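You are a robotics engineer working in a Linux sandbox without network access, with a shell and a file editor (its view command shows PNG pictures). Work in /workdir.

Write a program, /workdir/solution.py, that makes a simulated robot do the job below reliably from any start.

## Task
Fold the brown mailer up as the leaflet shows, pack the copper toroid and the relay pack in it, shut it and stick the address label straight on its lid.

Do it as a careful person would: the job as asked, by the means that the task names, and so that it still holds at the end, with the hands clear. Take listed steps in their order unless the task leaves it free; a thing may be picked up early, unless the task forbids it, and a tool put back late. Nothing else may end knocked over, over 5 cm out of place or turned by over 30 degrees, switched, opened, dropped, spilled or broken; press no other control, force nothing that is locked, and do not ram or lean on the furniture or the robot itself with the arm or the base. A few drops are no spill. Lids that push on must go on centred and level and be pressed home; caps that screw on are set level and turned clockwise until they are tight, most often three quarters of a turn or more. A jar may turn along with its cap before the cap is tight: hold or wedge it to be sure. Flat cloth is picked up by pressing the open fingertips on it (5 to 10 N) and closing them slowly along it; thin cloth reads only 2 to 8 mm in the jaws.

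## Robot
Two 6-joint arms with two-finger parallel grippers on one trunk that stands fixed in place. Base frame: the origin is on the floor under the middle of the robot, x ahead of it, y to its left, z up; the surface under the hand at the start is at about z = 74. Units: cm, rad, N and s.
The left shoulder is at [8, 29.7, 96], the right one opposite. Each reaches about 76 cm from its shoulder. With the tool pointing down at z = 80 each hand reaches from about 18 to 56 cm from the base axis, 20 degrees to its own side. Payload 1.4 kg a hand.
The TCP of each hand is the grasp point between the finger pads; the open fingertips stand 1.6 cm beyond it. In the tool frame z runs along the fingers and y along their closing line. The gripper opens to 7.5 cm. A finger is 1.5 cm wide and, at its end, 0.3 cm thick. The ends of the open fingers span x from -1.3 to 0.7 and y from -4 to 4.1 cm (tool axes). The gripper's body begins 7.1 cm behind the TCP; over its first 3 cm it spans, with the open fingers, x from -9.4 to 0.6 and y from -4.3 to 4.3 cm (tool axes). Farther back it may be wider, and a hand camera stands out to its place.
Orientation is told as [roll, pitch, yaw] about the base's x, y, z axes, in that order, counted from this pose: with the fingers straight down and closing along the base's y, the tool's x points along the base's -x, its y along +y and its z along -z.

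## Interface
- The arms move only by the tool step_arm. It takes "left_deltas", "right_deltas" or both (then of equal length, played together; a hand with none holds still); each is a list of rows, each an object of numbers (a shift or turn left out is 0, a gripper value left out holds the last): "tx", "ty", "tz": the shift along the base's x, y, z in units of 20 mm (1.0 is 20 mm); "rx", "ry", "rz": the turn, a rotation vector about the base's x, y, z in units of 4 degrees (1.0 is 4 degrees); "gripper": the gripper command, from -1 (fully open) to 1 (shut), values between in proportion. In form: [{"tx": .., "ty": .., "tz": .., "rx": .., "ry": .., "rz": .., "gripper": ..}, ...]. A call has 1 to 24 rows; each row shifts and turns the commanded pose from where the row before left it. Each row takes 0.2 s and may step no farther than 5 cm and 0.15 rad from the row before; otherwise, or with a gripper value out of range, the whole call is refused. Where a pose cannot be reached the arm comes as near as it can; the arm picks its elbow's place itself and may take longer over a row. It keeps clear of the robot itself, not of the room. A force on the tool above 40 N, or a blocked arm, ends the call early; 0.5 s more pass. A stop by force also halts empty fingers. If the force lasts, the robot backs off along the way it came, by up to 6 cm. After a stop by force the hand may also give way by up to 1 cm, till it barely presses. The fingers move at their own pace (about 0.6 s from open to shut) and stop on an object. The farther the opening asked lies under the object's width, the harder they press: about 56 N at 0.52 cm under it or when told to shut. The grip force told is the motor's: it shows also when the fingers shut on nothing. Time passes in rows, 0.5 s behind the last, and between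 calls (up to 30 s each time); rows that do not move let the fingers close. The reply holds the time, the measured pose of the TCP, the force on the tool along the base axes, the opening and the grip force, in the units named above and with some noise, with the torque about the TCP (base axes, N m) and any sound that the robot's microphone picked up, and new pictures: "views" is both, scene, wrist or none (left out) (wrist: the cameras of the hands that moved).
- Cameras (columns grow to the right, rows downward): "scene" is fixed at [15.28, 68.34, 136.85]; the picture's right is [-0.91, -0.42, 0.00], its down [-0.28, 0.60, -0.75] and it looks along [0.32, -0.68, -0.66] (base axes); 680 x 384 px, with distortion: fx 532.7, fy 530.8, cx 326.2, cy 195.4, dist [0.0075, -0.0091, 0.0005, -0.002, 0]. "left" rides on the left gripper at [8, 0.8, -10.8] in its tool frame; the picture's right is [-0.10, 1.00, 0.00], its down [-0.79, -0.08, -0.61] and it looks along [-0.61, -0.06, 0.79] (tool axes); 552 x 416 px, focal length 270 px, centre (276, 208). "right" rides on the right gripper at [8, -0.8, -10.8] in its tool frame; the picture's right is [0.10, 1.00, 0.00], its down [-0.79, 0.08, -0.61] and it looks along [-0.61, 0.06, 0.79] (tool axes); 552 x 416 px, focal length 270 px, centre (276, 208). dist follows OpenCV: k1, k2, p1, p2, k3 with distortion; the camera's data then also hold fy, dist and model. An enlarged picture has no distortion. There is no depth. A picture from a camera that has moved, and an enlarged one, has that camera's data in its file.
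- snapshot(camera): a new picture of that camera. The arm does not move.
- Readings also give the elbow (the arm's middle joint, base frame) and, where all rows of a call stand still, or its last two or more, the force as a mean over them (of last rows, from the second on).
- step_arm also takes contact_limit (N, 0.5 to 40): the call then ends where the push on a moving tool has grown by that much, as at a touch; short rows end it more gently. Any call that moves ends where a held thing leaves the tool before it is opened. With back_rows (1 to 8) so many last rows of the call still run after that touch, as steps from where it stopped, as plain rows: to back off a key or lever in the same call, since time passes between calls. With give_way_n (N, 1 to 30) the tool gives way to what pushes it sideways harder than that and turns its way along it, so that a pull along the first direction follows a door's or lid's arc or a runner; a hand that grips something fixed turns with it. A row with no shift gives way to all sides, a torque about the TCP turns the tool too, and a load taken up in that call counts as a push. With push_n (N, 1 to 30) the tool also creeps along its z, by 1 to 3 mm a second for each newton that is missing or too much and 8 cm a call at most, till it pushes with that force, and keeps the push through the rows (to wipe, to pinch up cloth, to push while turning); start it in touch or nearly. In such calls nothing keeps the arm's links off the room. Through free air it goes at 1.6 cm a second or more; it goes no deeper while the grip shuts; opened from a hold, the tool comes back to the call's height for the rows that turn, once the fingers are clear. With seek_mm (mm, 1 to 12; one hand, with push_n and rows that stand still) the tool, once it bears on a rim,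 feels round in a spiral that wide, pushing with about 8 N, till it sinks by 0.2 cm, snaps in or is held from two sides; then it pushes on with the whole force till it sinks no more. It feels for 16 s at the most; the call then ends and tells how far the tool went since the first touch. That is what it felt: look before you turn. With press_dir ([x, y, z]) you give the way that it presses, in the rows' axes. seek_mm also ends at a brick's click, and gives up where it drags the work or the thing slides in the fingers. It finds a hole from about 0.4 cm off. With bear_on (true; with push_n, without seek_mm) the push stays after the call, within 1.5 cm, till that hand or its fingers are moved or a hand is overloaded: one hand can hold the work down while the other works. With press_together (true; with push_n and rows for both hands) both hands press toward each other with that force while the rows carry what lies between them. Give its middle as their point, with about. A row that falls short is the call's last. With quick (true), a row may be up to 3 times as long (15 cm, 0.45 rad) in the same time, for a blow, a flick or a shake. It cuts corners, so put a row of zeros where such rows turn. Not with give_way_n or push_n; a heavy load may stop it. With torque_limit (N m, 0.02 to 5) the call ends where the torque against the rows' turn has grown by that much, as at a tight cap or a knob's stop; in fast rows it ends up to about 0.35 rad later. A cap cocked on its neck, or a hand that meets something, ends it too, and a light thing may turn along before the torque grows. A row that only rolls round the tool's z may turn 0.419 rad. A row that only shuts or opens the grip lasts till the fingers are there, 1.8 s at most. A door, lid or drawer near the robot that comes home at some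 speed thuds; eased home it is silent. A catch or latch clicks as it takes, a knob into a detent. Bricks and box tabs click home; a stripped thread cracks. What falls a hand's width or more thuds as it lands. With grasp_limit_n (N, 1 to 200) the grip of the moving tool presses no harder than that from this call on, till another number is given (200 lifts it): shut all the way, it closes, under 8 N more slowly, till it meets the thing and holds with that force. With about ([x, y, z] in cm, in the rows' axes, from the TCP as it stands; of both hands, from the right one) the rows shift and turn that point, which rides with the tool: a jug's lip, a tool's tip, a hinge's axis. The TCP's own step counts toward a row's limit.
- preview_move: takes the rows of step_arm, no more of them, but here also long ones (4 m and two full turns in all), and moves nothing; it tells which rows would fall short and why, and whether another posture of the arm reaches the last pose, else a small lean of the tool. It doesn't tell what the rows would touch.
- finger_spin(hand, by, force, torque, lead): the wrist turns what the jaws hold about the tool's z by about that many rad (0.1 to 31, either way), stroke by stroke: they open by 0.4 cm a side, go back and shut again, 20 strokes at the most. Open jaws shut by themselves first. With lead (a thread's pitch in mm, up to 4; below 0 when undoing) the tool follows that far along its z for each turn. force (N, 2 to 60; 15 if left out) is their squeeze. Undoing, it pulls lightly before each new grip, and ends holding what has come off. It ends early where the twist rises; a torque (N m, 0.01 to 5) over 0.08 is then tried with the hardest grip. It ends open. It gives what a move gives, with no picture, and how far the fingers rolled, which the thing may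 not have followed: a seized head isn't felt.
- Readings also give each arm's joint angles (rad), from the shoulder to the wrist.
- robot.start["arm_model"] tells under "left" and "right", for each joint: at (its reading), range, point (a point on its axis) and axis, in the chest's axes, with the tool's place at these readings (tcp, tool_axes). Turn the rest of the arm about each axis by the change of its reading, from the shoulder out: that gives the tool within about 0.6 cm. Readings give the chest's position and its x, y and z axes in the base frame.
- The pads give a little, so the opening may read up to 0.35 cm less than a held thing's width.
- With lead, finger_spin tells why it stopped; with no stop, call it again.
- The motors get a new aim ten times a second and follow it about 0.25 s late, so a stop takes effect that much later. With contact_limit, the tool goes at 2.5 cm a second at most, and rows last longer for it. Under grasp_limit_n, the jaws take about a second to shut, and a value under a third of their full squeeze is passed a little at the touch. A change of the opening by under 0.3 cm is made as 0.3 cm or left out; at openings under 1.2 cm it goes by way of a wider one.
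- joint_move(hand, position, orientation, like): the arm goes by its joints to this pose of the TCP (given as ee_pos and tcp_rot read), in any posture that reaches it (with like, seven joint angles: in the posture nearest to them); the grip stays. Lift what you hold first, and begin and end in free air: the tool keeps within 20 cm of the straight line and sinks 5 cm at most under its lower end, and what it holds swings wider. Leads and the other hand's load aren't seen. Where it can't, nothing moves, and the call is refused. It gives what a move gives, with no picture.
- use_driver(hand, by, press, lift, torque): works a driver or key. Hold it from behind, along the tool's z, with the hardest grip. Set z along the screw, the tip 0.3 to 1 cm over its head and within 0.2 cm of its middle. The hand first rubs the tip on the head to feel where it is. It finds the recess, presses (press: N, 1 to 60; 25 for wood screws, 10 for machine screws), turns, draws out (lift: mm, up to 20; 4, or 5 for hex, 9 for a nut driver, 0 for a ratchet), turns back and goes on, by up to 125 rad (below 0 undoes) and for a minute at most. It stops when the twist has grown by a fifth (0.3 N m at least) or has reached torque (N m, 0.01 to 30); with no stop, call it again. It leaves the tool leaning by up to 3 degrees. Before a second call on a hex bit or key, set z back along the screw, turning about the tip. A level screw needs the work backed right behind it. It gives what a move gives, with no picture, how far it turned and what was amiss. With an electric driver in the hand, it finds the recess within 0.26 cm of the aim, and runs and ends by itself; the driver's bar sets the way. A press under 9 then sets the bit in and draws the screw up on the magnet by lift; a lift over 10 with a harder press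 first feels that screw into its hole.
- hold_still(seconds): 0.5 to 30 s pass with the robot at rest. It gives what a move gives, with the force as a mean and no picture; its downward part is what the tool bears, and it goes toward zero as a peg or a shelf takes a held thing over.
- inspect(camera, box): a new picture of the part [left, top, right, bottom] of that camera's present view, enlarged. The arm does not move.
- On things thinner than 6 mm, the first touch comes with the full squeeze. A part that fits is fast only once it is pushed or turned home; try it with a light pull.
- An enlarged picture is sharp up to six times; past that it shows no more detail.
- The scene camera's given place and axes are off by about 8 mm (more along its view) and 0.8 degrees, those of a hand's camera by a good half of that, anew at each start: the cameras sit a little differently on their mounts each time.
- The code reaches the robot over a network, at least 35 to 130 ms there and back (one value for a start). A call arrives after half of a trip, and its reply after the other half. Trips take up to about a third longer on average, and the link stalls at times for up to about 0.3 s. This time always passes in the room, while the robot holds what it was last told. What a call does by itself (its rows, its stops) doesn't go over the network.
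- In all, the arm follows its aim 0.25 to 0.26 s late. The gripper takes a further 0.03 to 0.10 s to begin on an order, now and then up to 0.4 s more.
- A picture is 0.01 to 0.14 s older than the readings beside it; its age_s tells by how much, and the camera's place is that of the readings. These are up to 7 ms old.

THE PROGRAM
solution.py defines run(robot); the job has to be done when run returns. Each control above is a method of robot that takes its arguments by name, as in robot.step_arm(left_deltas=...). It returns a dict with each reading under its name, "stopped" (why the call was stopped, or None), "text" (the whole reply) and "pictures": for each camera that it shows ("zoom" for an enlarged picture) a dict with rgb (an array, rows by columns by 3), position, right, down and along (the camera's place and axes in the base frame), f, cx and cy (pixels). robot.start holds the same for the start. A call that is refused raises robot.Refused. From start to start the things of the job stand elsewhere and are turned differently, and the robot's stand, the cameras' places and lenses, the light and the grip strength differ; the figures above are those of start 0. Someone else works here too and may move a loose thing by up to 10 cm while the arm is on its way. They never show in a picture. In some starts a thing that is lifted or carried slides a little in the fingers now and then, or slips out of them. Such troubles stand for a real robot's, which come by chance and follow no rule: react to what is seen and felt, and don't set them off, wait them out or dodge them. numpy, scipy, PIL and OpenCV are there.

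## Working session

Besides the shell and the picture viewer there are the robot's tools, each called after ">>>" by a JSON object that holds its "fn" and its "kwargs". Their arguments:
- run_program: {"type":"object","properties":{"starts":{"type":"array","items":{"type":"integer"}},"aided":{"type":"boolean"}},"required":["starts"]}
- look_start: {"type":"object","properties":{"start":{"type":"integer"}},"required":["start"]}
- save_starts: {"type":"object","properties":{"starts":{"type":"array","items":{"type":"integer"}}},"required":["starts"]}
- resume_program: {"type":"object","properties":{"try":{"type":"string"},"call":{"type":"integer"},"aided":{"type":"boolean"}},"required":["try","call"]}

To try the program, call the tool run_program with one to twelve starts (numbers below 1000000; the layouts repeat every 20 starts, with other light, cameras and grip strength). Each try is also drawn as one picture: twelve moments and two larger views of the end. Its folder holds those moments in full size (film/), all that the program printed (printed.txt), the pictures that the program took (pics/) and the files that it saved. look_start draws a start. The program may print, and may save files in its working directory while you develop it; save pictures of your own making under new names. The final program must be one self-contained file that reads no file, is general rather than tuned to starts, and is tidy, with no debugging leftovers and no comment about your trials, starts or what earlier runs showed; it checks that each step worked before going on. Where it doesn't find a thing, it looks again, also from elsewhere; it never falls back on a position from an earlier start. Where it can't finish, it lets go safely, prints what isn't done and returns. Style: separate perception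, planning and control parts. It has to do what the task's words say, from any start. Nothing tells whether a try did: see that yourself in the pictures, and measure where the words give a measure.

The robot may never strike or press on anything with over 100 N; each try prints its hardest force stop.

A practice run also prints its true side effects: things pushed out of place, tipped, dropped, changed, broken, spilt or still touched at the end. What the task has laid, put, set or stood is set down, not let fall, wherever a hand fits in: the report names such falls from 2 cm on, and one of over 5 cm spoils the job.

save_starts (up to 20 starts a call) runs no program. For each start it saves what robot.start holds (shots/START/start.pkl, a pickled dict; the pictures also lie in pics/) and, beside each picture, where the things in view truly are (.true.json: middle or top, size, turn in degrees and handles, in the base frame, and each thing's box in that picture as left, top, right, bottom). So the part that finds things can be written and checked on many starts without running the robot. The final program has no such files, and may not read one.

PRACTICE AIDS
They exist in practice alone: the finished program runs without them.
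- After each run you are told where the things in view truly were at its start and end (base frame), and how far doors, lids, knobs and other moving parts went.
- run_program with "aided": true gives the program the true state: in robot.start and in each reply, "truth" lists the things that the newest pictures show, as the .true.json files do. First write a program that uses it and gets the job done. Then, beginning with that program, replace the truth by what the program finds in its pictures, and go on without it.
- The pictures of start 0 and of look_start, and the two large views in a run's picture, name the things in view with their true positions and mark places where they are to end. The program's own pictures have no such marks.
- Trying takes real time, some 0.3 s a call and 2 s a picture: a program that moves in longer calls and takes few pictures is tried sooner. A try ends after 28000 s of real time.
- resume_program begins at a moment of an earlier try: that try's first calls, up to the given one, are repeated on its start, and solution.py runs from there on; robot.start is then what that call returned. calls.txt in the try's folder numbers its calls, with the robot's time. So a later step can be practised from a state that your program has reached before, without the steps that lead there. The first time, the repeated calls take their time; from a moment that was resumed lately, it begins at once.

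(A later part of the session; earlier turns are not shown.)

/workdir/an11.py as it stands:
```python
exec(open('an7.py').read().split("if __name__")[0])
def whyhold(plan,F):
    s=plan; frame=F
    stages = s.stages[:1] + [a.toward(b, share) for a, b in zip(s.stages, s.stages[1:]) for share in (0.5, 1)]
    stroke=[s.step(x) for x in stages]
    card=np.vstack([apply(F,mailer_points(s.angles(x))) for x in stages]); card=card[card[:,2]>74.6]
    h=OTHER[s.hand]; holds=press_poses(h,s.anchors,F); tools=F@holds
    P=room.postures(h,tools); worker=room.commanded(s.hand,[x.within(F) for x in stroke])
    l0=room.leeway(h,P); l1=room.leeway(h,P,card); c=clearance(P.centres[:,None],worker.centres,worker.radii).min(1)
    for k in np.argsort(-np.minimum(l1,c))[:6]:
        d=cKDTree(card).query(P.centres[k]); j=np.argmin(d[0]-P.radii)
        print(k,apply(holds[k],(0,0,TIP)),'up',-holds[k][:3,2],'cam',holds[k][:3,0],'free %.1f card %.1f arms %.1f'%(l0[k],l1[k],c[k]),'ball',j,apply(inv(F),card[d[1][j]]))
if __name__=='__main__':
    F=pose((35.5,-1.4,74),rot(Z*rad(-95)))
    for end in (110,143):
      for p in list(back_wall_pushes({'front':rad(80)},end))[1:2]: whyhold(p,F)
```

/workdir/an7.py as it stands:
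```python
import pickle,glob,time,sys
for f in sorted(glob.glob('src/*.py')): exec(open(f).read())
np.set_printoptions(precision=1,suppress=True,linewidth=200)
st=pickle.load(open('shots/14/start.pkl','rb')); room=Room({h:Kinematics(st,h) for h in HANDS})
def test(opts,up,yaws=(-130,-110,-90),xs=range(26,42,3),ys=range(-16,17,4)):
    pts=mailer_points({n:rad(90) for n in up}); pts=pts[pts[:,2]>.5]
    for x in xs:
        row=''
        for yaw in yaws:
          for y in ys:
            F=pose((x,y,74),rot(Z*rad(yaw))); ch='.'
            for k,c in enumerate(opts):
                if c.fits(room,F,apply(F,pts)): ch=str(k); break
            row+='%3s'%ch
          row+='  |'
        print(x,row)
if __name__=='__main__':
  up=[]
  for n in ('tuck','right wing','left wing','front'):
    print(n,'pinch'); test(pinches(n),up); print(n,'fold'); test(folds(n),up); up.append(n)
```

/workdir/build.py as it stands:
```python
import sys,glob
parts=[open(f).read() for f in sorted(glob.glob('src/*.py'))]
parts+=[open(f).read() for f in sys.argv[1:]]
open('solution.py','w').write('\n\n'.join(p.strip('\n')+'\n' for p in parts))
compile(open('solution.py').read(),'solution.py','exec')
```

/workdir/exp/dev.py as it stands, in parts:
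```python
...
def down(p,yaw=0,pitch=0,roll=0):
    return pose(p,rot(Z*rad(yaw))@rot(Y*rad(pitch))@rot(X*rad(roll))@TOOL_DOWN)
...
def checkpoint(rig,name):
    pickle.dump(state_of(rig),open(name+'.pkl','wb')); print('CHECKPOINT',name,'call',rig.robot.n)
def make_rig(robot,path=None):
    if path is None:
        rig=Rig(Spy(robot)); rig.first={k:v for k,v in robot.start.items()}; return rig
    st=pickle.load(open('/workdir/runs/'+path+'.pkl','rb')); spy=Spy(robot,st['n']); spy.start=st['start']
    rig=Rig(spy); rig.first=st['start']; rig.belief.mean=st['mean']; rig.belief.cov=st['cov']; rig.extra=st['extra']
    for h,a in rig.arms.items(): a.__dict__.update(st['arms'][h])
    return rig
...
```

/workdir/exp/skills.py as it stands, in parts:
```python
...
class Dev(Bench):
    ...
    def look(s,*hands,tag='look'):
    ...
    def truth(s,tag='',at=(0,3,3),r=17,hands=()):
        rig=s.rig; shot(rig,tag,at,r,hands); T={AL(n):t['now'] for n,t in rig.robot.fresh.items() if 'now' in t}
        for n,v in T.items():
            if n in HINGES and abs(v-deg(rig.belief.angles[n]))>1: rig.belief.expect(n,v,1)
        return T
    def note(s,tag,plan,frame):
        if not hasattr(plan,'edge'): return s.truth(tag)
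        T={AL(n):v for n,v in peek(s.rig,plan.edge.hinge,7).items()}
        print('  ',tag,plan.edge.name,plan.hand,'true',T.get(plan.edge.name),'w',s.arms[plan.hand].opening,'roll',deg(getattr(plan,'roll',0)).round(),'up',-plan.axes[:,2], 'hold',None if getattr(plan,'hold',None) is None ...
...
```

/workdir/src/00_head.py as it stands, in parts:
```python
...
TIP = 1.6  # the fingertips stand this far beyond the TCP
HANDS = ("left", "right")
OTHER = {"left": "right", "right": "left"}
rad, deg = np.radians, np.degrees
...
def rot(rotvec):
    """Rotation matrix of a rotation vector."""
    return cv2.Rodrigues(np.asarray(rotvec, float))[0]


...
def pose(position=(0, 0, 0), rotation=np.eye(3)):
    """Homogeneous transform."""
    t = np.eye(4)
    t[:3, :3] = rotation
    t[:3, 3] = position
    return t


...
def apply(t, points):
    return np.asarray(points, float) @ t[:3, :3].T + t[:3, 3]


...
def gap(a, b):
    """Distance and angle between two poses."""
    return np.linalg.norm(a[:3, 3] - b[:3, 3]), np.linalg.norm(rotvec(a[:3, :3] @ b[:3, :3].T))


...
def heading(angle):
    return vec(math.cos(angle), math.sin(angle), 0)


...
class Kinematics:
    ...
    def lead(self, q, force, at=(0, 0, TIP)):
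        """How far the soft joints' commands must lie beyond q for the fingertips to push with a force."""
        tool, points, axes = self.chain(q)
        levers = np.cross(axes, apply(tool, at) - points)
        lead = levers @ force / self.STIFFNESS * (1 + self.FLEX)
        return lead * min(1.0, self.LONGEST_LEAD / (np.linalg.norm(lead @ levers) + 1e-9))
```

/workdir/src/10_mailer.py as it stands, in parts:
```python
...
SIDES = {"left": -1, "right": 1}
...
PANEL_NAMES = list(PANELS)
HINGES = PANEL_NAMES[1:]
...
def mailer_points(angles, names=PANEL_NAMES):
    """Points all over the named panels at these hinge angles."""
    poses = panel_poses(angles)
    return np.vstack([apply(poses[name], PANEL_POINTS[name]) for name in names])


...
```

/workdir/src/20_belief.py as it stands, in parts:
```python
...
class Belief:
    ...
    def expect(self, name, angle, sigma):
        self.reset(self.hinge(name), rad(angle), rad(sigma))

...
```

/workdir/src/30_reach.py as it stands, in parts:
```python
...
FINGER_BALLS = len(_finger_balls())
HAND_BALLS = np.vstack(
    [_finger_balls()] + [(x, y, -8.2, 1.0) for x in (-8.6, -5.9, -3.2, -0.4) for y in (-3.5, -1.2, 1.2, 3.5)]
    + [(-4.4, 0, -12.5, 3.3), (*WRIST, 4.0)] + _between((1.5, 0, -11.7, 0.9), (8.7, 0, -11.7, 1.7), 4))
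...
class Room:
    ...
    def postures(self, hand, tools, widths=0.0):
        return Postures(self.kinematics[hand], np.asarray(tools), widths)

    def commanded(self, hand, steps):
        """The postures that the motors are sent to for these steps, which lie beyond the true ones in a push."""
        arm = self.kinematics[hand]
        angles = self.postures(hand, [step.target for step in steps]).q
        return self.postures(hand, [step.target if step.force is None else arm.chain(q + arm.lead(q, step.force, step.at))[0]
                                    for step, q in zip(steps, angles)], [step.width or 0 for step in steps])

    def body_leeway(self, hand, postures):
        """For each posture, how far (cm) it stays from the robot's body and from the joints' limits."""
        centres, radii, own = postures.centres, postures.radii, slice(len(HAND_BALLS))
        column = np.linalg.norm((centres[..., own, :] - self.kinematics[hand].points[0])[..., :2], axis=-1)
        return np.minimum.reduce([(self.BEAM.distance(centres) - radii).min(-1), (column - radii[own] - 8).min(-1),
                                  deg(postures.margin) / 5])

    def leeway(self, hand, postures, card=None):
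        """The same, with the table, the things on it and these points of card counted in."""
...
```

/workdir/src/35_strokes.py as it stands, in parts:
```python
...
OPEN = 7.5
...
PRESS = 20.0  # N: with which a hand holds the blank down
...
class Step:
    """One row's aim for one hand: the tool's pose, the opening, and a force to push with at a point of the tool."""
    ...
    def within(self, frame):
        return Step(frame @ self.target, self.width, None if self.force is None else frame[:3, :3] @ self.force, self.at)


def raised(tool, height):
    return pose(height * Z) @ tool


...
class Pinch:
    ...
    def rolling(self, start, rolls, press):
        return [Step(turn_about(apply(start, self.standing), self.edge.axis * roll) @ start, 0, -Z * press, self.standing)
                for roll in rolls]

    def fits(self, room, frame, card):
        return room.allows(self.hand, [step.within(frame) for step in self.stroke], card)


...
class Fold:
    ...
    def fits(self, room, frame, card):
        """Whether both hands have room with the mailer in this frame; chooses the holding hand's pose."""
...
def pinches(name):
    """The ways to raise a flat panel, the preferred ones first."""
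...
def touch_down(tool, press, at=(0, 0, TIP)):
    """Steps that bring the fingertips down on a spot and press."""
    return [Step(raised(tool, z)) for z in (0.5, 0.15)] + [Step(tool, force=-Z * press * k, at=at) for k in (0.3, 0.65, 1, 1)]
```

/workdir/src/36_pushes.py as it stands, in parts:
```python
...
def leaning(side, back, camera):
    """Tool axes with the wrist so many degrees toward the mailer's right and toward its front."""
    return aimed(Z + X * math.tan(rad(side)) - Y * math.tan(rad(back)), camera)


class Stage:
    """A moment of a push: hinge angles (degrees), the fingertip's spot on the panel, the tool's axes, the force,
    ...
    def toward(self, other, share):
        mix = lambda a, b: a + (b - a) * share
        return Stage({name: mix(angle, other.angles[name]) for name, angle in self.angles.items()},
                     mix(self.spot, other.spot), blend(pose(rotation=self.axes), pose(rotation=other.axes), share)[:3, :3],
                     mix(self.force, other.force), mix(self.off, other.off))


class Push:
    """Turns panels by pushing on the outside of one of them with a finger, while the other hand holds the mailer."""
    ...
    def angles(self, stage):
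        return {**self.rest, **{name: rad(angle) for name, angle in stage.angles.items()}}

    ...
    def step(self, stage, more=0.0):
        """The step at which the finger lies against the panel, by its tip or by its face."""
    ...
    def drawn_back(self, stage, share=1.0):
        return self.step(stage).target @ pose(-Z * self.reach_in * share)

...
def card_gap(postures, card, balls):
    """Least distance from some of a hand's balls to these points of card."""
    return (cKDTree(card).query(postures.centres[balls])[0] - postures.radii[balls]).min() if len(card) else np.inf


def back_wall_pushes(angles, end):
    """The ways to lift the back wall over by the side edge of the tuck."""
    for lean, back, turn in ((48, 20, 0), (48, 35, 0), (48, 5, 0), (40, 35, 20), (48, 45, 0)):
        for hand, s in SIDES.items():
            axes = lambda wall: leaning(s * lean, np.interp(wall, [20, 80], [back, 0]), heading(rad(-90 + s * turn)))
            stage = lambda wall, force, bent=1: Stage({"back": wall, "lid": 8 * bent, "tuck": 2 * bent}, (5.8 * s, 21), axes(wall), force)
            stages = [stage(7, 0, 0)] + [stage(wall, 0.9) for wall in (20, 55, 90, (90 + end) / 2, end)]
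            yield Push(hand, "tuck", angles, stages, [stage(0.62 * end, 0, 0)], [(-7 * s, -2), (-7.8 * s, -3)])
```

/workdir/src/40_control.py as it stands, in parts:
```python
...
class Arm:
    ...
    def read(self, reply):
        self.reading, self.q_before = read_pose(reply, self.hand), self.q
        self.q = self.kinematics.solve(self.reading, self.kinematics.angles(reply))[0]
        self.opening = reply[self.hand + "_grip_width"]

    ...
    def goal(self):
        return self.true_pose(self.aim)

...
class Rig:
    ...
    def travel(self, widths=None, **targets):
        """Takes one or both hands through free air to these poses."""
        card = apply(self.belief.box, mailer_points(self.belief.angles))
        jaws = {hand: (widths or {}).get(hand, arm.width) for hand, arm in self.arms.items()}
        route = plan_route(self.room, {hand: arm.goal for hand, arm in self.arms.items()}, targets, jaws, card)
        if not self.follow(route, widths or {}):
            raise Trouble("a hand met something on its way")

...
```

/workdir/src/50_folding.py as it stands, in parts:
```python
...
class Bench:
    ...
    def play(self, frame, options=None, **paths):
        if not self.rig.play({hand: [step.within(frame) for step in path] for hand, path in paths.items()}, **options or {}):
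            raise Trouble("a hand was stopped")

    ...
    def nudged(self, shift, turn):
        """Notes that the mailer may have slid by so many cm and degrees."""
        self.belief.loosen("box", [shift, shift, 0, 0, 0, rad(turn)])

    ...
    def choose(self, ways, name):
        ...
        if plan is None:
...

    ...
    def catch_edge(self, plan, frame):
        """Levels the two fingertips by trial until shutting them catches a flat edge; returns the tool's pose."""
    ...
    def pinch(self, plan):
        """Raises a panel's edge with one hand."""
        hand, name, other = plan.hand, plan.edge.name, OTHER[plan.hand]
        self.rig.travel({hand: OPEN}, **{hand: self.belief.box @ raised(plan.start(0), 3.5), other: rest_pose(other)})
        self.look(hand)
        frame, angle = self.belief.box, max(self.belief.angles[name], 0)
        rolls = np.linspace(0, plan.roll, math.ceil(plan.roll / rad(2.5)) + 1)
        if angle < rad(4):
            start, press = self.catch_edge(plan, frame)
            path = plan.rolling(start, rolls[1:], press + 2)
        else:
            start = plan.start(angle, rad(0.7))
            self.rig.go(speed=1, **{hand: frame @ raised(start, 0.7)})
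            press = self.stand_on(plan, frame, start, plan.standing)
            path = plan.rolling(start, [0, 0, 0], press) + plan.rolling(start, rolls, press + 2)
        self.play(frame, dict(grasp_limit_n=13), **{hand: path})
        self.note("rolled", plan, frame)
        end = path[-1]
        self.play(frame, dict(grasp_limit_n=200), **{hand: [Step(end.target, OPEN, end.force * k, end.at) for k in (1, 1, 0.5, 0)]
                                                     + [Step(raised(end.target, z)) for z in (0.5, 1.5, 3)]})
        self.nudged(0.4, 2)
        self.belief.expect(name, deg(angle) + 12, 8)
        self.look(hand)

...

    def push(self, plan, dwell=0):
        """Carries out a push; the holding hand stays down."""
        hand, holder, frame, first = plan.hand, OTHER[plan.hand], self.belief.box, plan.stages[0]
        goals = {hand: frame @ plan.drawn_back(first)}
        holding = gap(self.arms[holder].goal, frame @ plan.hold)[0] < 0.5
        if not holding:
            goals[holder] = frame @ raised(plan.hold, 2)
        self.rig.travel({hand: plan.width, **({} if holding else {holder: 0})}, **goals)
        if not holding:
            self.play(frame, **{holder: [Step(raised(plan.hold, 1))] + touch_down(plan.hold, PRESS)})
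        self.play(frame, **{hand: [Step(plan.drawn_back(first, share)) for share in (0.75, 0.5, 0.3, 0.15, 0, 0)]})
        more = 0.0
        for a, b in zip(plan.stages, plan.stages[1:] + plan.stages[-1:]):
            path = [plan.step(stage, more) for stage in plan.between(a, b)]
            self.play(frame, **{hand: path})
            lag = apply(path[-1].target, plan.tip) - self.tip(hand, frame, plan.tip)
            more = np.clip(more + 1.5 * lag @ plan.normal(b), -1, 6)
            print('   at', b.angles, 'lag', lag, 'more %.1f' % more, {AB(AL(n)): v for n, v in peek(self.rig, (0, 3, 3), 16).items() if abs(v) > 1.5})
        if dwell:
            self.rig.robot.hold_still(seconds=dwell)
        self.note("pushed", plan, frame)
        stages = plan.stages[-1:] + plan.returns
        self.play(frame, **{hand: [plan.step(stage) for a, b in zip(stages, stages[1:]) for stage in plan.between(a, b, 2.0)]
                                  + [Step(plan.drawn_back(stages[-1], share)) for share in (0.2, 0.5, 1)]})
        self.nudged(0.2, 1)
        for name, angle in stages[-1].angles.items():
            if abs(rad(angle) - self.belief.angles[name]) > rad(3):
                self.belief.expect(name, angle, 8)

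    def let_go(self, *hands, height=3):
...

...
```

```bash
cd /workdir
python3 - <<'EOF'
p='src/36_pushes.py'; s=open(p).read()
i=s.index('def back_wall_pushes')
s=s[:i]+'''def back_wall_pushes(angles, start, end, hands=HANDS):
    """The ways to lift the back wall over by the side edge of the tuck."""
    for lean, back in ((48, 20), (48, 35), (48, 45)):
        for hand in hands:
            s = SIDES[hand]
            stage = lambda wall, force, off=0.0: Stage(
                {"back": wall, "lid": 9 * force, "tuck": 2 * force}, (5.6 * s, 21),
                leaning(s * lean, np.interp(wall, [20, 80], [back, 0]), -Y), force, off)
            stages = [stage(start, 0, 0 if start < 20 else 1.5)]
            stages += [stage(wall, 0.9) for wall in np.linspace(start + 12, end, math.ceil((end - start) / 30))]
            anchors = [(-7 * s, -2), (-7.8 * s, -3)] if start < 20 else [(-u * s, -2.5) for u in (12, 13.5, 16.5)]
            yield Push(hand, "tuck", angles, stages, [stage(0.56 * end, 0, 0.8)], anchors)
'''
open(p,'w').write(s)
p='src/50_folding.py'; s=open(p).read()
i=s.index('    def push(self'); j=s.index('        more = 0.0\n        for a, b')
s=s[:i]+'''    def take_hold(self, plan, **goals):
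        """Presses the holding hand on the mailer, unless it is there already; the other hand goes to its goal."""
        holder, frame = OTHER[plan.hand], self.belief.box
        holding = gap(self.arms[holder].goal, frame @ plan.hold)[0] < 0.5
        widths = dict.fromkeys(goals, plan.width)
        if not holding:
            self.release(holder)
            widths[holder], goals[holder] = 0, frame @ raised(plan.hold, 2)
        if goals:
            self.rig.travel(widths, **goals)
        if not holding:
            self.play(frame, **{holder: [Step(raised(plan.hold, 1))] + touch_down(plan.hold, PRESS)})

    def release(self, *hands):
        """Lifts those of these hands that press on something."""
        pressing = [hand for hand in hands if self.arms[hand].lead.any()]
        if pressing:
            self.let_go(*pressing)

    def reach_in(self, plan):
        first = plan.stages[0]
        self.play(self.belief.box, **{plan.hand: [Step(plan.drawn_back(first, share)) for share in (0.75, 0.5, 0.3, 0.15, 0, 0)]})

    def push(self, plan, dwell=0):
        self.release(plan.hand)
        self.take_hold(plan, **{plan.hand: self.belief.box @ plan.drawn_back(plan.stages[0])})
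        self.reach_in(plan)
        self.sweep(plan, dwell)

    def get_under_lid(self, pinch, push):
        """One hand lifts the flat back wall a little by its ear, and the other slips a finger under the tuck."""
        self.rig.travel({pinch.hand: OPEN, push.hand: 0}, **{pinch.hand: self.belief.box @ raised(pinch.start(0), 3.5),
                                                             push.hand: self.belief.box @ push.drawn_back(push.stages[0])})
        self.look(*HANDS)
        frame = self.belief.box
        start, press = self.catch_edge(pinch, frame)
        path = pinch.rolling(start, rad([0, 2, 4, 6, 8]), press + 2)
        self.play(frame, dict(grasp_limit_n=13), **{pinch.hand: path})
        self.reach_in(push)
        held = self.arms[pinch.hand].opening > 6.3
        self.note("under", push, frame)
        self.open_pinch(pinch.hand, frame, path[-1])
        return held

    def open_pinch(self, hand, frame, last):
        self.play(frame, dict(grasp_limit_n=200), **{hand: [Step(last.target, OPEN, last.force * k, last.at) for k in (1, 1, 0.5, 0)]
                                                     + [Step(raised(last.target, z)) for z in (0.5, 1.5, 3)]})
        self.nudged(0.4, 2)

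    def sweep(self, plan, dwell=0):
        """Carries out a push from its first stage on; the holding hand stays down."""
        hand, frame = plan.hand, self.belief.box
'''+s[j:]
i=s.index('        end = path[-1]\n'); j=s.index('        self.belief.expect(name, deg(angle) + 12, 8)')
s=s[:i]+'        self.open_pinch(hand, frame, path[-1])\n'+s[j:]
open(p,'w').write(s)
EOF
cat > an9.py <<'EOF'
exec(open('an7.py').read().split("if __name__")[0])
k=dict(xs=range(32,42,3),yaws=(-105,-90),ys=range(-12,13,6))
t=time.time()
for a,end in ((7,85),(42,140)):
    print(end); test(list(back_wall_pushes({'front':rad(80)},a,end)),['front'],**k); print(time.time()-t)
EOF
python3 an9.py
cat > exp/e35.py <<'EOF'
def run(robot):
    rig=make_rig(robot,'058_start14/front'); b=Dev(rig); A=lambda:rig.belief.angles
    push=b.choose(back_wall_pushes(A(),7,85),'back'); pinch=b.choose([p for p in pinches('back') if p.hand!=push.hand],'back')
    print(b.get_under_lid(pinch,push)); b.truth('rest'); b.take_hold(push); b.sweep(push); b.truth('one')
    push=b.choose(back_wall_pushes(A(),deg(A()['back']),140),'back'); b.push(push,8); b.release(*HANDS); b.truth('two'); b.look(*HANDS); checkpoint(rig,'back')
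EOF
python3 build.py exp/dev.py exp/skills.py exp/e35.py
```

```text
85
32   1  1  1  1  1  |  0  0  0  0  0  |
35   1  1  1  1  1  |  0  0  0  0  0  |
38   1  1  1  1  1  |  2  1  0  0  2  |
41   1  1  1  1  1  |  .  2  2  2  .  |
3.42238712310791
140
32   .  1  1  1  1  |  0  0  0  0  1  |
35   1  1  1  1  1  |  0  0  0  0  0  |
38   1  1  1  1  1  |  3  2  2  2  2  |
41   1  1  1  1  1  |  .  4  4  5  .  |
5.9337990283966064
```

>>> {"fn": "resume_program", "kwargs": {"try": "058_start14", "call": 81, "aided": true}}

```text
start 14: the program ran to its end; ended at 206 s after 50 calls; force stops 0; side effects: none; picture: runs/060_start14/film.png
truly, at the start (base frame, cm): brown mailer middle [38.2, 2.4, 74.1], turned -85.0 degrees; copper toroid middle [48.5, 26.3, 74.8], turned 20.0 degrees; brown mailer inside top [38.6, 2.4, 74.3], turned -85.0 degrees; relay pack middle [32.5, 27.2, 74.8], turned -124.0 degrees; address label middle [57.9, -29.0, 81.6], turned -109.0 degrees; brown mailer left wall top middle [36.9, 17.1, 74.1], turned to -0.0 degrees (shut 90.0, open 0.0); brown mailer left inner wall middle [36.7, 20.1, 74.1], turned to -0.0 degrees (shut 90.0, open 0.0); brown mailer left outer wall middle [37.2, 14.0, 74.1], turned to -0.0 degrees (shut 90.0, open 0.0); brown mailer right front ear middle [32.0, -8.7, 74.1], turned to -0.0 degrees (shut 90.0, open 0.0); brown mailer left front ear middle [30.2, 12.1, 74.1], turned to -0.0 degrees (shut 90.0, open 0.0); brown mailer front wall middle [31.0, 1.7, 74.1], turned to 0.0 degrees (shut 90.0, open 0.0); brown mailer left back ear middle [44.5, 13.4, 74.1], turned to 0.0 degrees (shut 90.0, open 0.0); brown mailer right outer wall middle [39.3, -9.2, 74.1], turned to -0.0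 degrees (shut 90.0, open 0.0); brown mailer right wall top middle [39.5, -12.4, 74.1], turned to -0.0 degrees (shut 90.0, open 0.0); brown mailer right inner wall middle [39.8, -15.4, 74.1], turned to -0.0 degrees (shut 90.0, open 0.0); brown mailer left lid wing middle [51.8, 13.3, 74.1], turned to 0.0 degrees (shut 90.0, open 0.0)
truly, at the end (base frame, cm): brown mailer middle [35.4, -1.8, 74.2], turned -97.0 degrees; copper toroid middle [48.5, 26.3, 74.8], turned 20.0 degrees; brown mailer inside top [35.7, -1.8, 74.3], turned -97.0 degrees; relay pack middle [32.5, 27.2, 74.8], turned -124.0 degrees; address label middle [57.9, -29.0, 81.6], turned -109.0 degrees; brown mailer left front ear middle [31.7, 9.2, 76.7], turned to -1.0 degrees (shut 90.0, open 0.0); brown mailer left outer wall middle [36.8, 9.8, 74.1], turned to -0.0 degrees (shut 90.0, open 0.0); brown mailer left wall top middle [37.2, 12.9, 74.2], turned to 1.1 degrees (shut 90.0, open 0.0); brown mailer left inner wall middle [37.6, 15.9, 74.2], turned to -0.1 degrees (shut 90.0, open 0.0); brown mailer left back ear middle [41.7, 8.0, 76.7], turned to -1.1 degrees (shut 90.0, open 0.0); brown mailer right lid wing middle [40.3, -12.2, 84.0], turned to 0.1 degrees (shut 90.0, open 0.0); brown mailer tuck flap middle [42.5, -2.7, 90.8], turned to 1.5 degrees (shut 90.0, open 0.0); brown mailer left lid wing middle [42.7, 7.1, 84.0], turned to 0.1 degrees (shut 90.0, open 0.0); brown mailer front wall middle [30.4, -1.1, 76.9], turned to 80.3 degrees (shut 90.0, open 0.0); brown mailer lid middle [41.5, -2.5, 84.0], turned to 1.4 degrees (shut 90.0, open 0.0); brown mailer back wall middle [40.4, -2.4, 76.9], turned to 79.8 degrees (shut 90.0, open 0.0)
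truly, parts that move: brown mailer left wall top turns from 90 (shut) to 0 (open) degrees: -0 at the start, -0 to 1.1 on the way, 1.1 at the end; brown mailer left inner wall turns from 90 (shut) to 0 (open) degrees: -0 at the start, -0.1 to -0 on the way, -0.1 at the end; brown mailer left outer wall turns from 90 (shut) to 0 (open) degrees: -0 at the start, -0.1 to 1.6 on the way, -0 at the end; brown mailer right front ear turns from 90 (shut) to 0 (open) degrees: -0 at the start, -1.1 to -0 on the way, -1.1 at the end; brown mailer left front ear turns from 90 (shut) to 0 (open) degrees: -0 at the start, -1.1 to -0 on the way, -1 at the end; brown mailer front wall turns from 90 (shut) to 0 (open) degrees: 0 at the start, 0 to 80.4 on the way, 80.3 at the end; brown mailer left back ear turns from 90 (shut) to 0 (open) degrees: 0 at the start, -3.6 to 0.5 on the way, -1.1 at the end; brown mailer right outer wall turns from 90 (shut) to 0 (open) degrees: -0 at the start, -0 to 0.6 on the way, 0.5 at the end
1 look n 187 box 35.15 -1.57 -95.0 true [35.3, -1.4, 74.2] -95.0 0 front=80/80 rfe=-1/0 t 138.5
   tilt -0.7 w 7.02 f 8.5 drift 0.11 [0.5, -1.3, 22.6] -0.27 -0.03
2 under [35.4, -1.5, 74.2] -95.0 0 bw=9 rbe=5 rfe=-1
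True
3 rest [35.4, -1.7, 74.3] -96.0 2 bw=2 lid=2 rbe=1 rfe=-1
   at {'back': np.float64(19.0), 'lid': 8.1, 'tuck': 1.8} lag [ 0.48 -0.01  1.29] more 1.7 {'front': 80.3, 'lid': 6.8, 'back': 9.5}
   at {'back': np.float64(52.0), 'lid': 8.1, 'tuck': 1.8} lag [0.67 0.12 0.89] more 2.2 {'front': 80.3, 'lid': 10.8, 'back': 46.6}
   at {'back': np.float64(85.0), 'lid': 8.1, 'tuck': 1.8} lag [0.16 1.07 1.03] more 0.4 {'front': 80.3, 'back': 90.4, 'lid': 8.6}
   at {'back': np.float64(85.0), 'lid': 8.1, 'tuck': 1.8} lag [0.01 0.69 0.97] more -0.7 {'front': 80.3, 'back': 89.2, 'lid': 7.5}
4 pushed [35.4, -1.7, 74.1] -97.0 0 bw=89 fw=80 lid=7 rbe=1 rfe=-1
5 one [35.4, -1.7, 74.1] -97.0 0 bw=42 fw=80 lid=1 rbe=1 rfe=-1 tf=0
   at {'back': np.float64(54.0), 'lid': 8.1, 'tuck': 1.8} lag [-0.06 -0.14  0.54] more 0.5 {'lo': 1.6, 'lid': 2.0, 'front': 80.3}
   at {'back': np.float64(82.66666666666667), 'lid': 8.1, 'tuck': 1.8} lag [-0.16  0.19  0.46] more 0.2 {'lid': 5.5, 'front': 80.3}
   at {'back': np.float64(111.33333333333334), 'lid': 8.1, 'tuck': 1.8} lag [-0.15  0.38  0.13] more -0.3 {'lid': 6.6, 'front': 80.3}
   at {'back': np.float64(140.0), 'lid': 8.1, 'tuck': 1.8} lag [ 0.02 -0.03 -0.21] more -0.1 {'lbe': -1.8, 'tuck': 1.6, 'lid': 12.1, 'front': 80.3}
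   at {'back': np.float64(140.0), 'lid': 8.1, 'tuck': 1.8} lag [ 0.01  0.01 -0.07] more 0.0 {'lbe': -2.5, 'tuck': 1.6, 'lid': 11.9, 'front': 80.3}
6 pushed [35.4, -1.8, 74.2] -97.0 0 fw=80 lbe=-3 lfe=-1 lwt=1 lid=11 rfe=-1 tf=1
7 two [35.4, -1.8, 74.2] -97.0 0 bw=79 fw=80 lbe=-1 lfe=-1 lwt=1 lid=1 tf=1
8 look n 120 box 35.19 -1.89 -97.0 true [35.4, -1.8, 74.2] -97.0 0 back=79/79 front=80/80 lbe=-1/-1 lfe=-1/0 lt=1/1 lid=1/1 rbe=-1/-1 tuck=1/2 t 205.5
CHECKPOINT back call 131
```

```bash
cd /workdir
cat >> src/36_pushes.py <<'EOF'


def ear_pushes(name, angles, end=160):
    """The ways to sweep an ear round until it nearly lies on its wall."""
    hand, wall = name.split()[:2]
    s, sign, start = SIDES[hand], (1 if wall == "back" else -1), deg(angles[name])
    for side, early, late, turn in ((42, 0, 20, 0), (48, 0, 25, 0), (48, 0, 35, 15), (48, 10, 35, 30), (35, 10, 10, 0), (42, 20, 20, 20)):
        def stage(ear, force, off=0.0):
            axes = leaning(s * side, np.interp(ear, [40, 130], [early, late]), s * heading(rad(-s * turn)))
            return Stage({name: ear, wall: deg(angles[wall]) + 6 * force * math.cos(rad(ear))}, (11.5 * s, 6.1 * sign), axes, force, off)
        stages = [stage(start, 0, 0.9)] + [stage(ear, 1.3) for ear in np.linspace(start + 20, end, math.ceil((end - start) / 35))]
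        yield Push(hand, name, angles, stages, [stage(110, 0), stage(0.52 * end, 0, 0.7)], [(-u * s, -0.5) for u in (0, 2, 4, 6)])
EOF
cat > an9.py <<'EOF'
exec(open('an7.py').read().split("if __name__")[0])
k=dict(xs=range(32,42,3),yaws=(-97,),ys=range(-12,13,6))
t=time.time(); A={n:0. for n in HINGES}; A.update(front=rad(80),back=rad(80))
for n in ('right back ear','right front ear','left back ear','left front ear'):
    print(n); test(list(ear_pushes(n,A)),['front'],**k); print(time.time()-t); A[n]=rad(85)
EOF
python3 an9.py
```

```text
right back ear
32   .  .  .  .  .  |
35   .  .  .  .  .  |
38   .  .  .  .  .  |
41   .  .  .  .  .  |
1.1452465057373047
right front ear
32   0  0  0  0  0  |
35   0  0  0  0  0  |
38   0  0  0  0  0  |
41   0  0  0  0  0  |
5.2800092697143555
left back ear
32   .  .  .  .  .  |
35   .  .  .  .  .  |
38   .  .  .  .  .  |
41   .  .  .  .  .  |
6.586267471313477
left front ear
32   0  0  0  0  4  |
35   0  0  0  0  4  |
38   0  0  0  0  0  |
41   0  0  0  0  0  |
12.466845512390137
```

```bash
cd /workdir && cat > an10.py <<'EOF'
exec(open('an7.py').read().split("if __name__")[0])
def why(plan,F):
    s=plan; frame=F
    stages = s.stages[:1] + [a.toward(b, share) for a, b in zip(s.stages, s.stages[1:]) for share in (0.5, 1)]
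    stroke=[s.step(x) for x in stages]+[Step(s.drawn_back(x),s.width) for x in (s.stages[0],s.returns[-1])]
    P=room.postures(s.hand,[frame@x.target for x in stroke],s.width)
    print(s.hand,'margin',deg(P.margin).min().round(),'lee %.1f'%room.leeway(s.hand,P).min(),'cmd %.1f'%room.body_leeway(s.hand,room.commanded(s.hand,[x.within(F) for x in stroke])).min(),end=' ')
    g=[]
    for st_,x in zip(stages,stroke):
        p=room.postures(s.hand,F@x.target,s.width); best=(9,)
        for n in PANEL_NAMES:
            c=apply(F,mailer_points(s.angles(st_),[n])); c=c[c[:,2]>74.6]
            if len(c):
                d=cKDTree(c).query(p.centres)[0]-p.radii
                if n==s.panel: d[:FINGER_BALLS]=9
                best=min(best,(round(d.min(),1),n,int(d.argmin())))
        g.append(best)
    k=np.argmin([b[0] for b in g]); print([float(b[0]) for b in g],g[k][1:],'fits',plan.fits(room,F,None))
A={n:0. for n in HINGES}; A.update(front=rad(80),back=rad(80)); F=pose((35.5,-1.4,74),rot(Z*rad(-97)))
if __name__=='__main__':
    print(FINGER_BALLS,len(HAND_BALLS))
    for p in ear_pushes('right back ear',A): why(p,F)
EOF
python3 an10.py
```

```text
46 68
right margin 30.0 lee 3.6 cmd 6.1 [-0.6, -0.1, -0.5, 0.0, 0.3, 1.4, 2.2, 2.6, 2.3, 1.7, 1.0] ('right wing', 37) fits False
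right margin 25.0 lee 2.0 cmd 5.1 [-0.3, 0.1, -0.5, 0.2, 0.9, 1.8, 2.6, 2.6, 2.2, 1.6, 1.0] ('right wing', 14) fits False
right margin 22.0 lee 2.1 cmd 4.5 [0.4, -0.2, -0.6, -0.2, -0.3, 1.1, 2.2, 2.6, 2.1, 1.7, 1.0] ('right wing', 37) fits False
right margin 24.0 lee 1.4 cmd 4.9 [1.1, 0.7, 0.1, -0.0, 0.1, 0.8, 1.6, 2.6, 2.4, 1.9, 1.1] ('right wing', 41) fits False
right margin 35.0 lee 5.3 cmd 6.9 [-0.4, -0.8, -0.5, 0.4, 0.8, 1.4, 2.1, 2.1, 2.0, 1.7, 1.0] ('right wing', 19) fits False
right margin 26.0 lee 2.9 cmd 5.2 [-0.8, -0.5, -0.7, 0.4, 1.4, 1.6, 2.1, 2.4, 2.4, 1.9, 1.1] ('right wing', 37) fits False
```

```bash
cd /workdir && python3 - <<'EOF'
p='src/36_pushes.py'; s=open(p).read()
i=s.index('    for side, early, late, turn in'); j=s.index('            return Stage({name: ear')
s=s[:i]+'''    ways = [(42, 0, 20, 0, 0), (48, 0, 25, 0, 0), (35, 10, 10, 0, 0)] if wall == "front" else [
        (42, 0, 25, 70, 20), (48, 0, 30, 70, 30), (42, 10, 35, 80, 40), (48, 10, 25, 60, 10)]
    for side, *ranges in ways:
        def stage(ear, force, off=0.0):
            back, turn = (np.interp(ear, [40, 130], pair) for pair in (ranges[:2], ranges[2:]))
            axes = leaning(s * side, back, s * heading(rad(-s * turn)))
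'''+s[j:]
open(p,'w').write(s)
EOF
python3 an10.py; python3 an9.py | head -6
cat > exp/e36.py <<'EOF'
def run(robot):
    rig=make_rig(robot,'060_start14/back'); b=Dev(rig); A=lambda:rig.belief.angles
    for side in ('right','left'):
        for wall in ('back','front'):
            n='%s %s ear'%(side,wall); b.push(b.choose(ear_pushes(n,A()),n),2); b.truth(n.replace(' ','_'),(0,0,3),12)
        b.release(*HANDS); b.look(*HANDS); checkpoint(rig,side+'_ears')
EOF
python3 build.py exp/dev.py exp/skills.py exp/e36.py
```

```text
46 68
right margin 31.0 lee 3.5 cmd 6.3 [2.1, 2.2, 1.9, 1.2, 0.2, -0.6, -0.1, 1.0, 2.4, 1.9, 1.1] ('right wing', 41) fits False
right margin 28.0 lee 1.8 cmd 5.7 [3.0, 2.9, 2.7, 2.3, 1.3, -0.2, 0.1, 0.9, 2.1, 1.8, 1.1] ('right wing', 41) fits False
right margin 27.0 lee 2.5 cmd 3.9 [2.0, 2.4, 2.1, 1.8, 0.9, -0.0, 0.6, 1.4, 2.3, 1.8, 1.1] ('right wing', 41) fits False
right margin 27.0 lee 2.4 cmd 5.5 [2.6, 2.7, 2.5, 1.6, 0.4, 0.3, 1.0, 1.9, 2.3, 1.7, 1.0] ('right wing', 18) fits True
right back ear
32   3  3  3  3  3  |
35   3  3  3  3  3  |
38   3  3  3  3  3  |
41   3  3  3  3  3  |
5.366594076156616
```

```bash
cd /workdir && cat > an12.py <<'EOF'
exec(open('an10.py').read().split("if __name__")[0])
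name='right back ear'; s=1
def gaps(ear,side,back,turn):
    ax=leaning(side,back,heading(rad(-turn))); st_=Stage({name:ear,'back':80+8*math.cos(rad(ear))},(11.5,6.1),ax,1.3)
    P=Push('right',name,A,[st_],[st_],[]); x=P.step(st_); p=room.postures('right',F@x.target)
    c=apply(F,mailer_points(P.angles(st_),[n for n in PANEL_NAMES if n not in(name,'back')])); c=c[c[:,2]>74.6]
    return min(card_gap(p,c,slice(None)),room.leeway('right',p)),TIP-x.at[2]
A['right front ear']=0
for ear in (0,40,65,90,115,140,160):
    R=[(gaps(ear,a,b,t),a,b,t) for a in (30,38,46) for b in (0,12,24,36) for t in (0,25,50,75)]
    R=[r for r in R if r[0][1]<.6]; R.sort(key=lambda r:-r[0][0]); print(ear,[(round(float(r[0][0]),1),)+r[1:] for r in R[:9]])
EOF
python3 an12.py
```

```text
Traceback (most recent call last):
  File "/workdir/an12.py", line 1, in <module>
    exec(open('an10.py').read().split("if __name__")[0])
    ~~~~^^^^^^^^^^^^^^^^^^^^^^^^^^^^^^^^^^^^^^^^^^^^^^^^
  File "<string>", line 1
    exec(open('an7.py').read().split("
                                     ^
SyntaxError: unterminated string literal (detected at line 1)
```

```bash
cd /workdir && sed -i "1s/.*/from an7 import */" an10.py an9.py an11.py && sed -i "1s/.*/from an10 import */" an12.py && python3 an12.py
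```

```text
0 []
40 [(2.4, 46, 12, 75), (2.3, 46, 24, 75), (2.1, 46, 0, 75), (1.1, 38, 12, 75), (1.1, 46, 0, 50), (0.6, 46, 12, 50), (0.6, 38, 0, 75), (0.4, 46, 24, 50), (0.3, 30, 12, 75)]
65 [(2.0, 46, 36, 75), (1.8, 46, 36, 50), (1.7, 38, 36, 75), (1.4, 46, 24, 75), (1.2, 46, 0, 75), (1.2, 46, 12, 75), (0.9, 46, 24, 50), (0.5, 38, 24, 75), (0.3, 38, 0, 75)]
90 [(3.6, 46, 24, 0), (2.7, 38, 36, 50), (2.4, 46, 12, 0), (2.4, 30, 36, 75), (2.3, 46, 36, 50), (2.3, 38, 36, 75), (2.2, 46, 24, 25), (2.1, 46, 36, 25), (2.1, 46, 36, 75)]
115 [(3.2, 38, 24, 0), (3.1, 46, 24, 0), (3.1, 30, 24, 0), (3.0, 30, 36, 50), (3.0, 38, 24, 25), (2.9, 38, 36, 50), (2.7, 30, 36, 75), (2.4, 46, 24, 25), (2.4, 46, 12, 0)]
140 [(3.0, 30, 24, 25), (2.9, 30, 24, 0), (2.8, 46, 24, 0), (2.8, 38, 24, 25), (2.8, 38, 24, 0), (2.8, 30, 36, 50), (2.6, 38, 36, 50), (2.3, 30, 12, 0), (2.3, 46, 24, 25)]
160 [(2.8, 30, 24, 0), (2.8, 38, 24, 0), (2.7, 46, 24, 0), (2.3, 30, 24, 25), (2.2, 38, 24, 25), (2.1, 30, 36, 50), (1.9, 38, 36, 50), (1.9, 46, 36, 25), (1.7, 38, 36, 25)]
```

```bash
cd /workdir && python3 - <<'EOF'
p='src/36_pushes.py'; s=open(p).read()
i=s.index('    ways = [(42, 0, 20'); j=s.index('            return Stage({name: ear')
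s=s[:i]+'''    ways = [(42, 20, 0, 0), (35, 10, 0, 0), (42, 10, 30, 0)] if wall == "front" else [(46, 36, 75, 45), (46, 26, 75, 10)]
    for side, back, *turns in ways:
        def stage(ear, force, off=0.0):
            axes = leaning(s * side, np.interp(ear, [15, 70], [0, back]), s * heading(rad(-s * np.interp(ear, [55, 120], turns))))
'''+s[j:]
open(p,'w').write(s)
EOF
python3 an10.py; python3 an9.py; python3 build.py exp/dev.py exp/skills.py exp/e36.py
```

```text
46 68
right margin 15.0 lee 1.7 cmd 1.7 [2.7, 2.9, 2.7, 2.5, 1.7, 1.5, 2.1, 2.4, 2.3, 1.7, 1.1] ('back', 0) fits True
right margin 24.0 lee 2.7 cmd 4.4 [2.7, 2.9, 2.7, 2.4, 1.7, 0.7, 1.6, 2.6, 2.3, 1.7, 1.0] ('right wing', 41) fits True
right back ear
32   1  1  1  1  1  |
35   0  0  0  0  0  |
38   0  0  0  0  0  |
41   0  0  0  0  0  |
4.784234285354614
right front ear
32   0  0  0  0  0  |
35   0  0  0  0  0  |
38   0  0  0  0  0  |
41   0  0  0  0  0  |
8.574578523635864
left back ear
32   0  0  0  0  0  |
35   0  0  0  0  0  |
38   0  0  0  0  0  |
41   0  0  0  0  .  |
13.585081100463867
left front ear
32   0  0  0  0  1  |
35   0  0  0  0  1  |
38   0  0  0  0  0  |
41   0  0  0  0  0  |
19.90321397781372
```

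>>> {"fn": "resume_program", "kwargs": {"try": "060_start14", "call": 131, "aided": true}}

```text
start 14: the program ran to its end; ended at 291 s after 82 calls; force stops 0; side effects: none; picture: runs/061_start14/film.png
truly, at the start (base frame, cm): brown mailer middle [38.2, 2.4, 74.1], turned -85.0 degrees; copper toroid middle [48.5, 26.3, 74.8], turned 20.0 degrees; brown mailer inside top [38.6, 2.4, 74.3], turned -85.0 degrees; relay pack middle [32.5, 27.2, 74.8], turned -124.0 degrees; address label middle [57.9, -29.0, 81.6], turned -109.0 degrees; brown mailer left wall top middle [36.9, 17.1, 74.1], turned to -0.0 degrees (shut 90.0, open 0.0); brown mailer left inner wall middle [36.7, 20.1, 74.1], turned to -0.0 degrees (shut 90.0, open 0.0); brown mailer left outer wall middle [37.2, 14.0, 74.1], turned to -0.0 degrees (shut 90.0, open 0.0); brown mailer right front ear middle [32.0, -8.7, 74.1], turned to -0.0 degrees (shut 90.0, open 0.0); brown mailer left front ear middle [30.2, 12.1, 74.1], turned to -0.0 degrees (shut 90.0, open 0.0); brown mailer front wall middle [31.0, 1.7, 74.1], turned to 0.0 degrees (shut 90.0, open 0.0); brown mailer left back ear middle [44.5, 13.4, 74.1], turned to 0.0 degrees (shut 90.0, open 0.0); brown mailer right outer wall middle [39.3, -9.2, 74.1], turned to -0.0 degrees (shut 90.0, open 0.0); brown mailer right wall top middle [39.5, -12.4, 74.1], turned to -0.0 degrees (shut 90.0, open 0.0); brown mailer right inner wall middle [39.8, -15.4, 74.1], turned to -0.0 degrees (shut 90.0, open 0.0); brown mailer left lid wing middle [51.8, 13.3, 74.1], turned to 0.0 degrees (shut 90.0, open 0.0)
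truly, at the end (base frame, cm): brown mailer middle [33.0, -4.3, 74.1], turned -75.0 degrees; copper toroid middle [48.5, 26.3, 74.8], turned 20.0 degrees; brown mailer inside top [33.4, -4.2, 74.3], turned -75.0 degrees; relay pack middle [32.5, 27.2, 74.8], turned -124.0 degrees; address label middle [57.9, -29.0, 81.6], turned -109.0 degrees; brown mailer back wall middle [38.4, -2.8, 76.7], turned to 67.2 degrees (shut 90.0, open 0.0); brown mailer left back ear middle [35.7, 7.3, 76.6], turned to -1.3 degrees (shut 90.0, open 0.0); brown mailer left lid wing middle [38.2, 7.1, 83.5], turned to 11.9 degrees (shut 90.0, open 0.0); brown mailer lid middle [41.1, -2.1, 83.4], turned to -0.3 degrees (shut 90.0, open 0.0); brown mailer left wall top middle [29.1, 10.0, 74.2], turned to 0.6 degrees (shut 90.0, open 0.0); brown mailer left inner wall middle [28.3, 12.9, 74.2], turned to -0.2 degrees (shut 90.0, open 0.0); brown mailer front wall middle [27.8, -5.7, 76.8], turned to 73.7 degrees (shut 90.0, open 0.0); brown mailer left outer wall middle [29.9, 7.0, 74.2], turned to 0.4 degrees (shut 90.0, open 0.0); brown mailer right back ear middle [38.8, -11.3, 77.3], turned to 95.8 degrees (shut 90.0, open 0.0); brown mailer left front ear middle [25.1, 4.4, 76.7], turned to -0.6 degrees (shut 90.0, open 0.0); brown mailer tuck flap middle [43.7, -1.4, 89.6], turned to -0.6 degrees (shut 90.0, open 0.0)
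truly, parts that move: brown mailer left wall top turns from 90 (shut) to 0 (open) degrees: -0 at the start, -0 to 1.1 on the way, 0.6 at the end; brown mailer left inner wall turns from 90 (shut) to 0 (open) degrees: -0 at the start, -0.2 to -0 on the way, -0.2 at the end; brown mailer left outer wall turns from 90 (shut) to 0 (open) degrees: -0 at the start, -0.1 to 3 on the way, 0.4 at the end; brown mailer right front ear turns from 90 (shut) to 0 (open) degrees: -0 at the start, -1.1 to 32 on the way, 15.8 at the end; brown mailer left front ear turns from 90 (shut) to 0 (open) degrees: -0 at the start, -1.1 to -0 on the way, -0.6 at the end; brown mailer front wall turns from 90 (shut) to 0 (open) degrees: 0 at the start, 0 to 95.7 on the way, 73.7 at the end; brown mailer left back ear turns from 90 (shut) to 0 (open) degrees: 0 at the start, -3.6 to 0.5 on the way, -1.3 at the end; brown mailer right outer wall turns from 90 (shut) to 0 (open) degrees: -0 at the start, -5.9 to 0.6 on the way, 0.1 at the end
77)} lag [-0.06  1.19  0.61] more -1.0 {'back': 63.4, 'front': 73.7, 'rbe': 95.9, 'rfe': 15.8}
   at {'left back ear': np.float64(89.37772229636747), 'back': np.float64(64.2085506085566)} lag [0.32 0.61 0.64] more -0.5 {'back': 72.3, 'lg': 6.9, 'front': 73.7, 'rbe': 95.9, 'rfe': 15.8}
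   at {'left back ear': np.float64(124.68886114818375), 'back': np.float64(59.68470457102956)} lag [ 0.62 -0.32  0.32] more -0.1 {'back': 72.3, 'lg': 24.9, 'front': 73.7, 'rbe': 95.9, 'rfe': 15.8}
   at {'left back ear': np.float64(160.0), 'back': np.float64(56.794235632490505)} lag [ 1.41 -0.7  -0.24] more -0.1 {'back': 71.9, 'lg': 25.7, 'front': 73.7, 'rbe': 95.8, 'rfe': 15.8}
   at {'left back ear': np.float64(160.0), 'back': np.float64(56.794235632490505)} lag [ 1.4  -0.73 -0.23] more -0.0 {'back': 71.9, 'lg': 25.7, 'front': 73.7, 'rbe': 95.8, 'rfe': 15.8}
6 pushed [33.0, -4.4, 74.1] -75.0 0 bw=72 fw=73 llw=25 rbe=95 rfe=15
7 left_back_ear [33.0, -4.4, 74.1] -75.0 0 bw=73 fw=73 llw=11 rbe=95 rfe=15
   at {'left front ear': np.float64(19.42964646394801), 'front': np.float64(81.05579516425725)} lag [-0.38 -1.08 -0.49] more -1.0 {'back': 73.3, 'front': 73.7, 'lg': 11.9, 'rbe': 95.8, 'rfe': 15.8}
   at {'left front ear': np.float64(54.572234847961006), 'front': np.float64(78.22147365640727)} lag [-0.07  0.58  0.26] more -0.6 {'back': 73.3, 'front': 73.7, 'lg': 11.9, 'rbe': 95.8, 'rfe': 15.8}
   at {'left front ear': np.float64(89.71482323197401), 'front': np.float64(73.73882257341351)} lag [-0.26  0.45  0.1 ] more -0.9 {'lbe': -2.1, 'back': 73.2, 'lg': 11.9, 'front': 73.7, 'rbe': 95.8, 'rfe': 15.8}
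   at {'left front ear': np.float64(124.85741161598699), 'front': np.float64(69.24201849500201)} lag [-0.14  0.38  0.09] more -1.0 {'back': 73.2, 'lg': 11.9, 'front': 73.7, 'rbe': 95.8, 'rfe': 15.8}
   at {'left front ear': np.float64(160.0), 'front': np.float64(66.37039755786992)} lag [0.05 0.44 0.18] more -1.0 {'back': 73.2, 'front': 73.7, 'lg': 11.9, 'rbe': 95.8, 'rfe': 15.8}
   at {'left front ear': np.float64(160.0), 'front': np.float64(66.37039755786992)} lag [0.02 0.28 0.07] more -1.0 {'back': 73.2, 'lg': 11.9, 'front': 73.7, 'rbe': 95.8, 'rfe': 15.8}
8 pushed [33.0, -4.3, 74.1] -75.0 0 bw=73 fw=73 lbe=-1 llw=11 rbe=95 rfe=15
9 left_front_ear [33.0, -4.3, 74.1] -75.0 0 bw=67 fw=73 lbe=-1 llw=11 rbe=95 rfe=15
10 look n 2 box 35.53 -1.49 -98.5 true [33.0, -4.3, 74.1] -75.0 0 back=67/67 front=73/73 lbe=-1/0 lo=0/1 lt=0/1 lg=11/11 rbe=95/96 t 291.2
CHECKPOINT left_ears call 213
```

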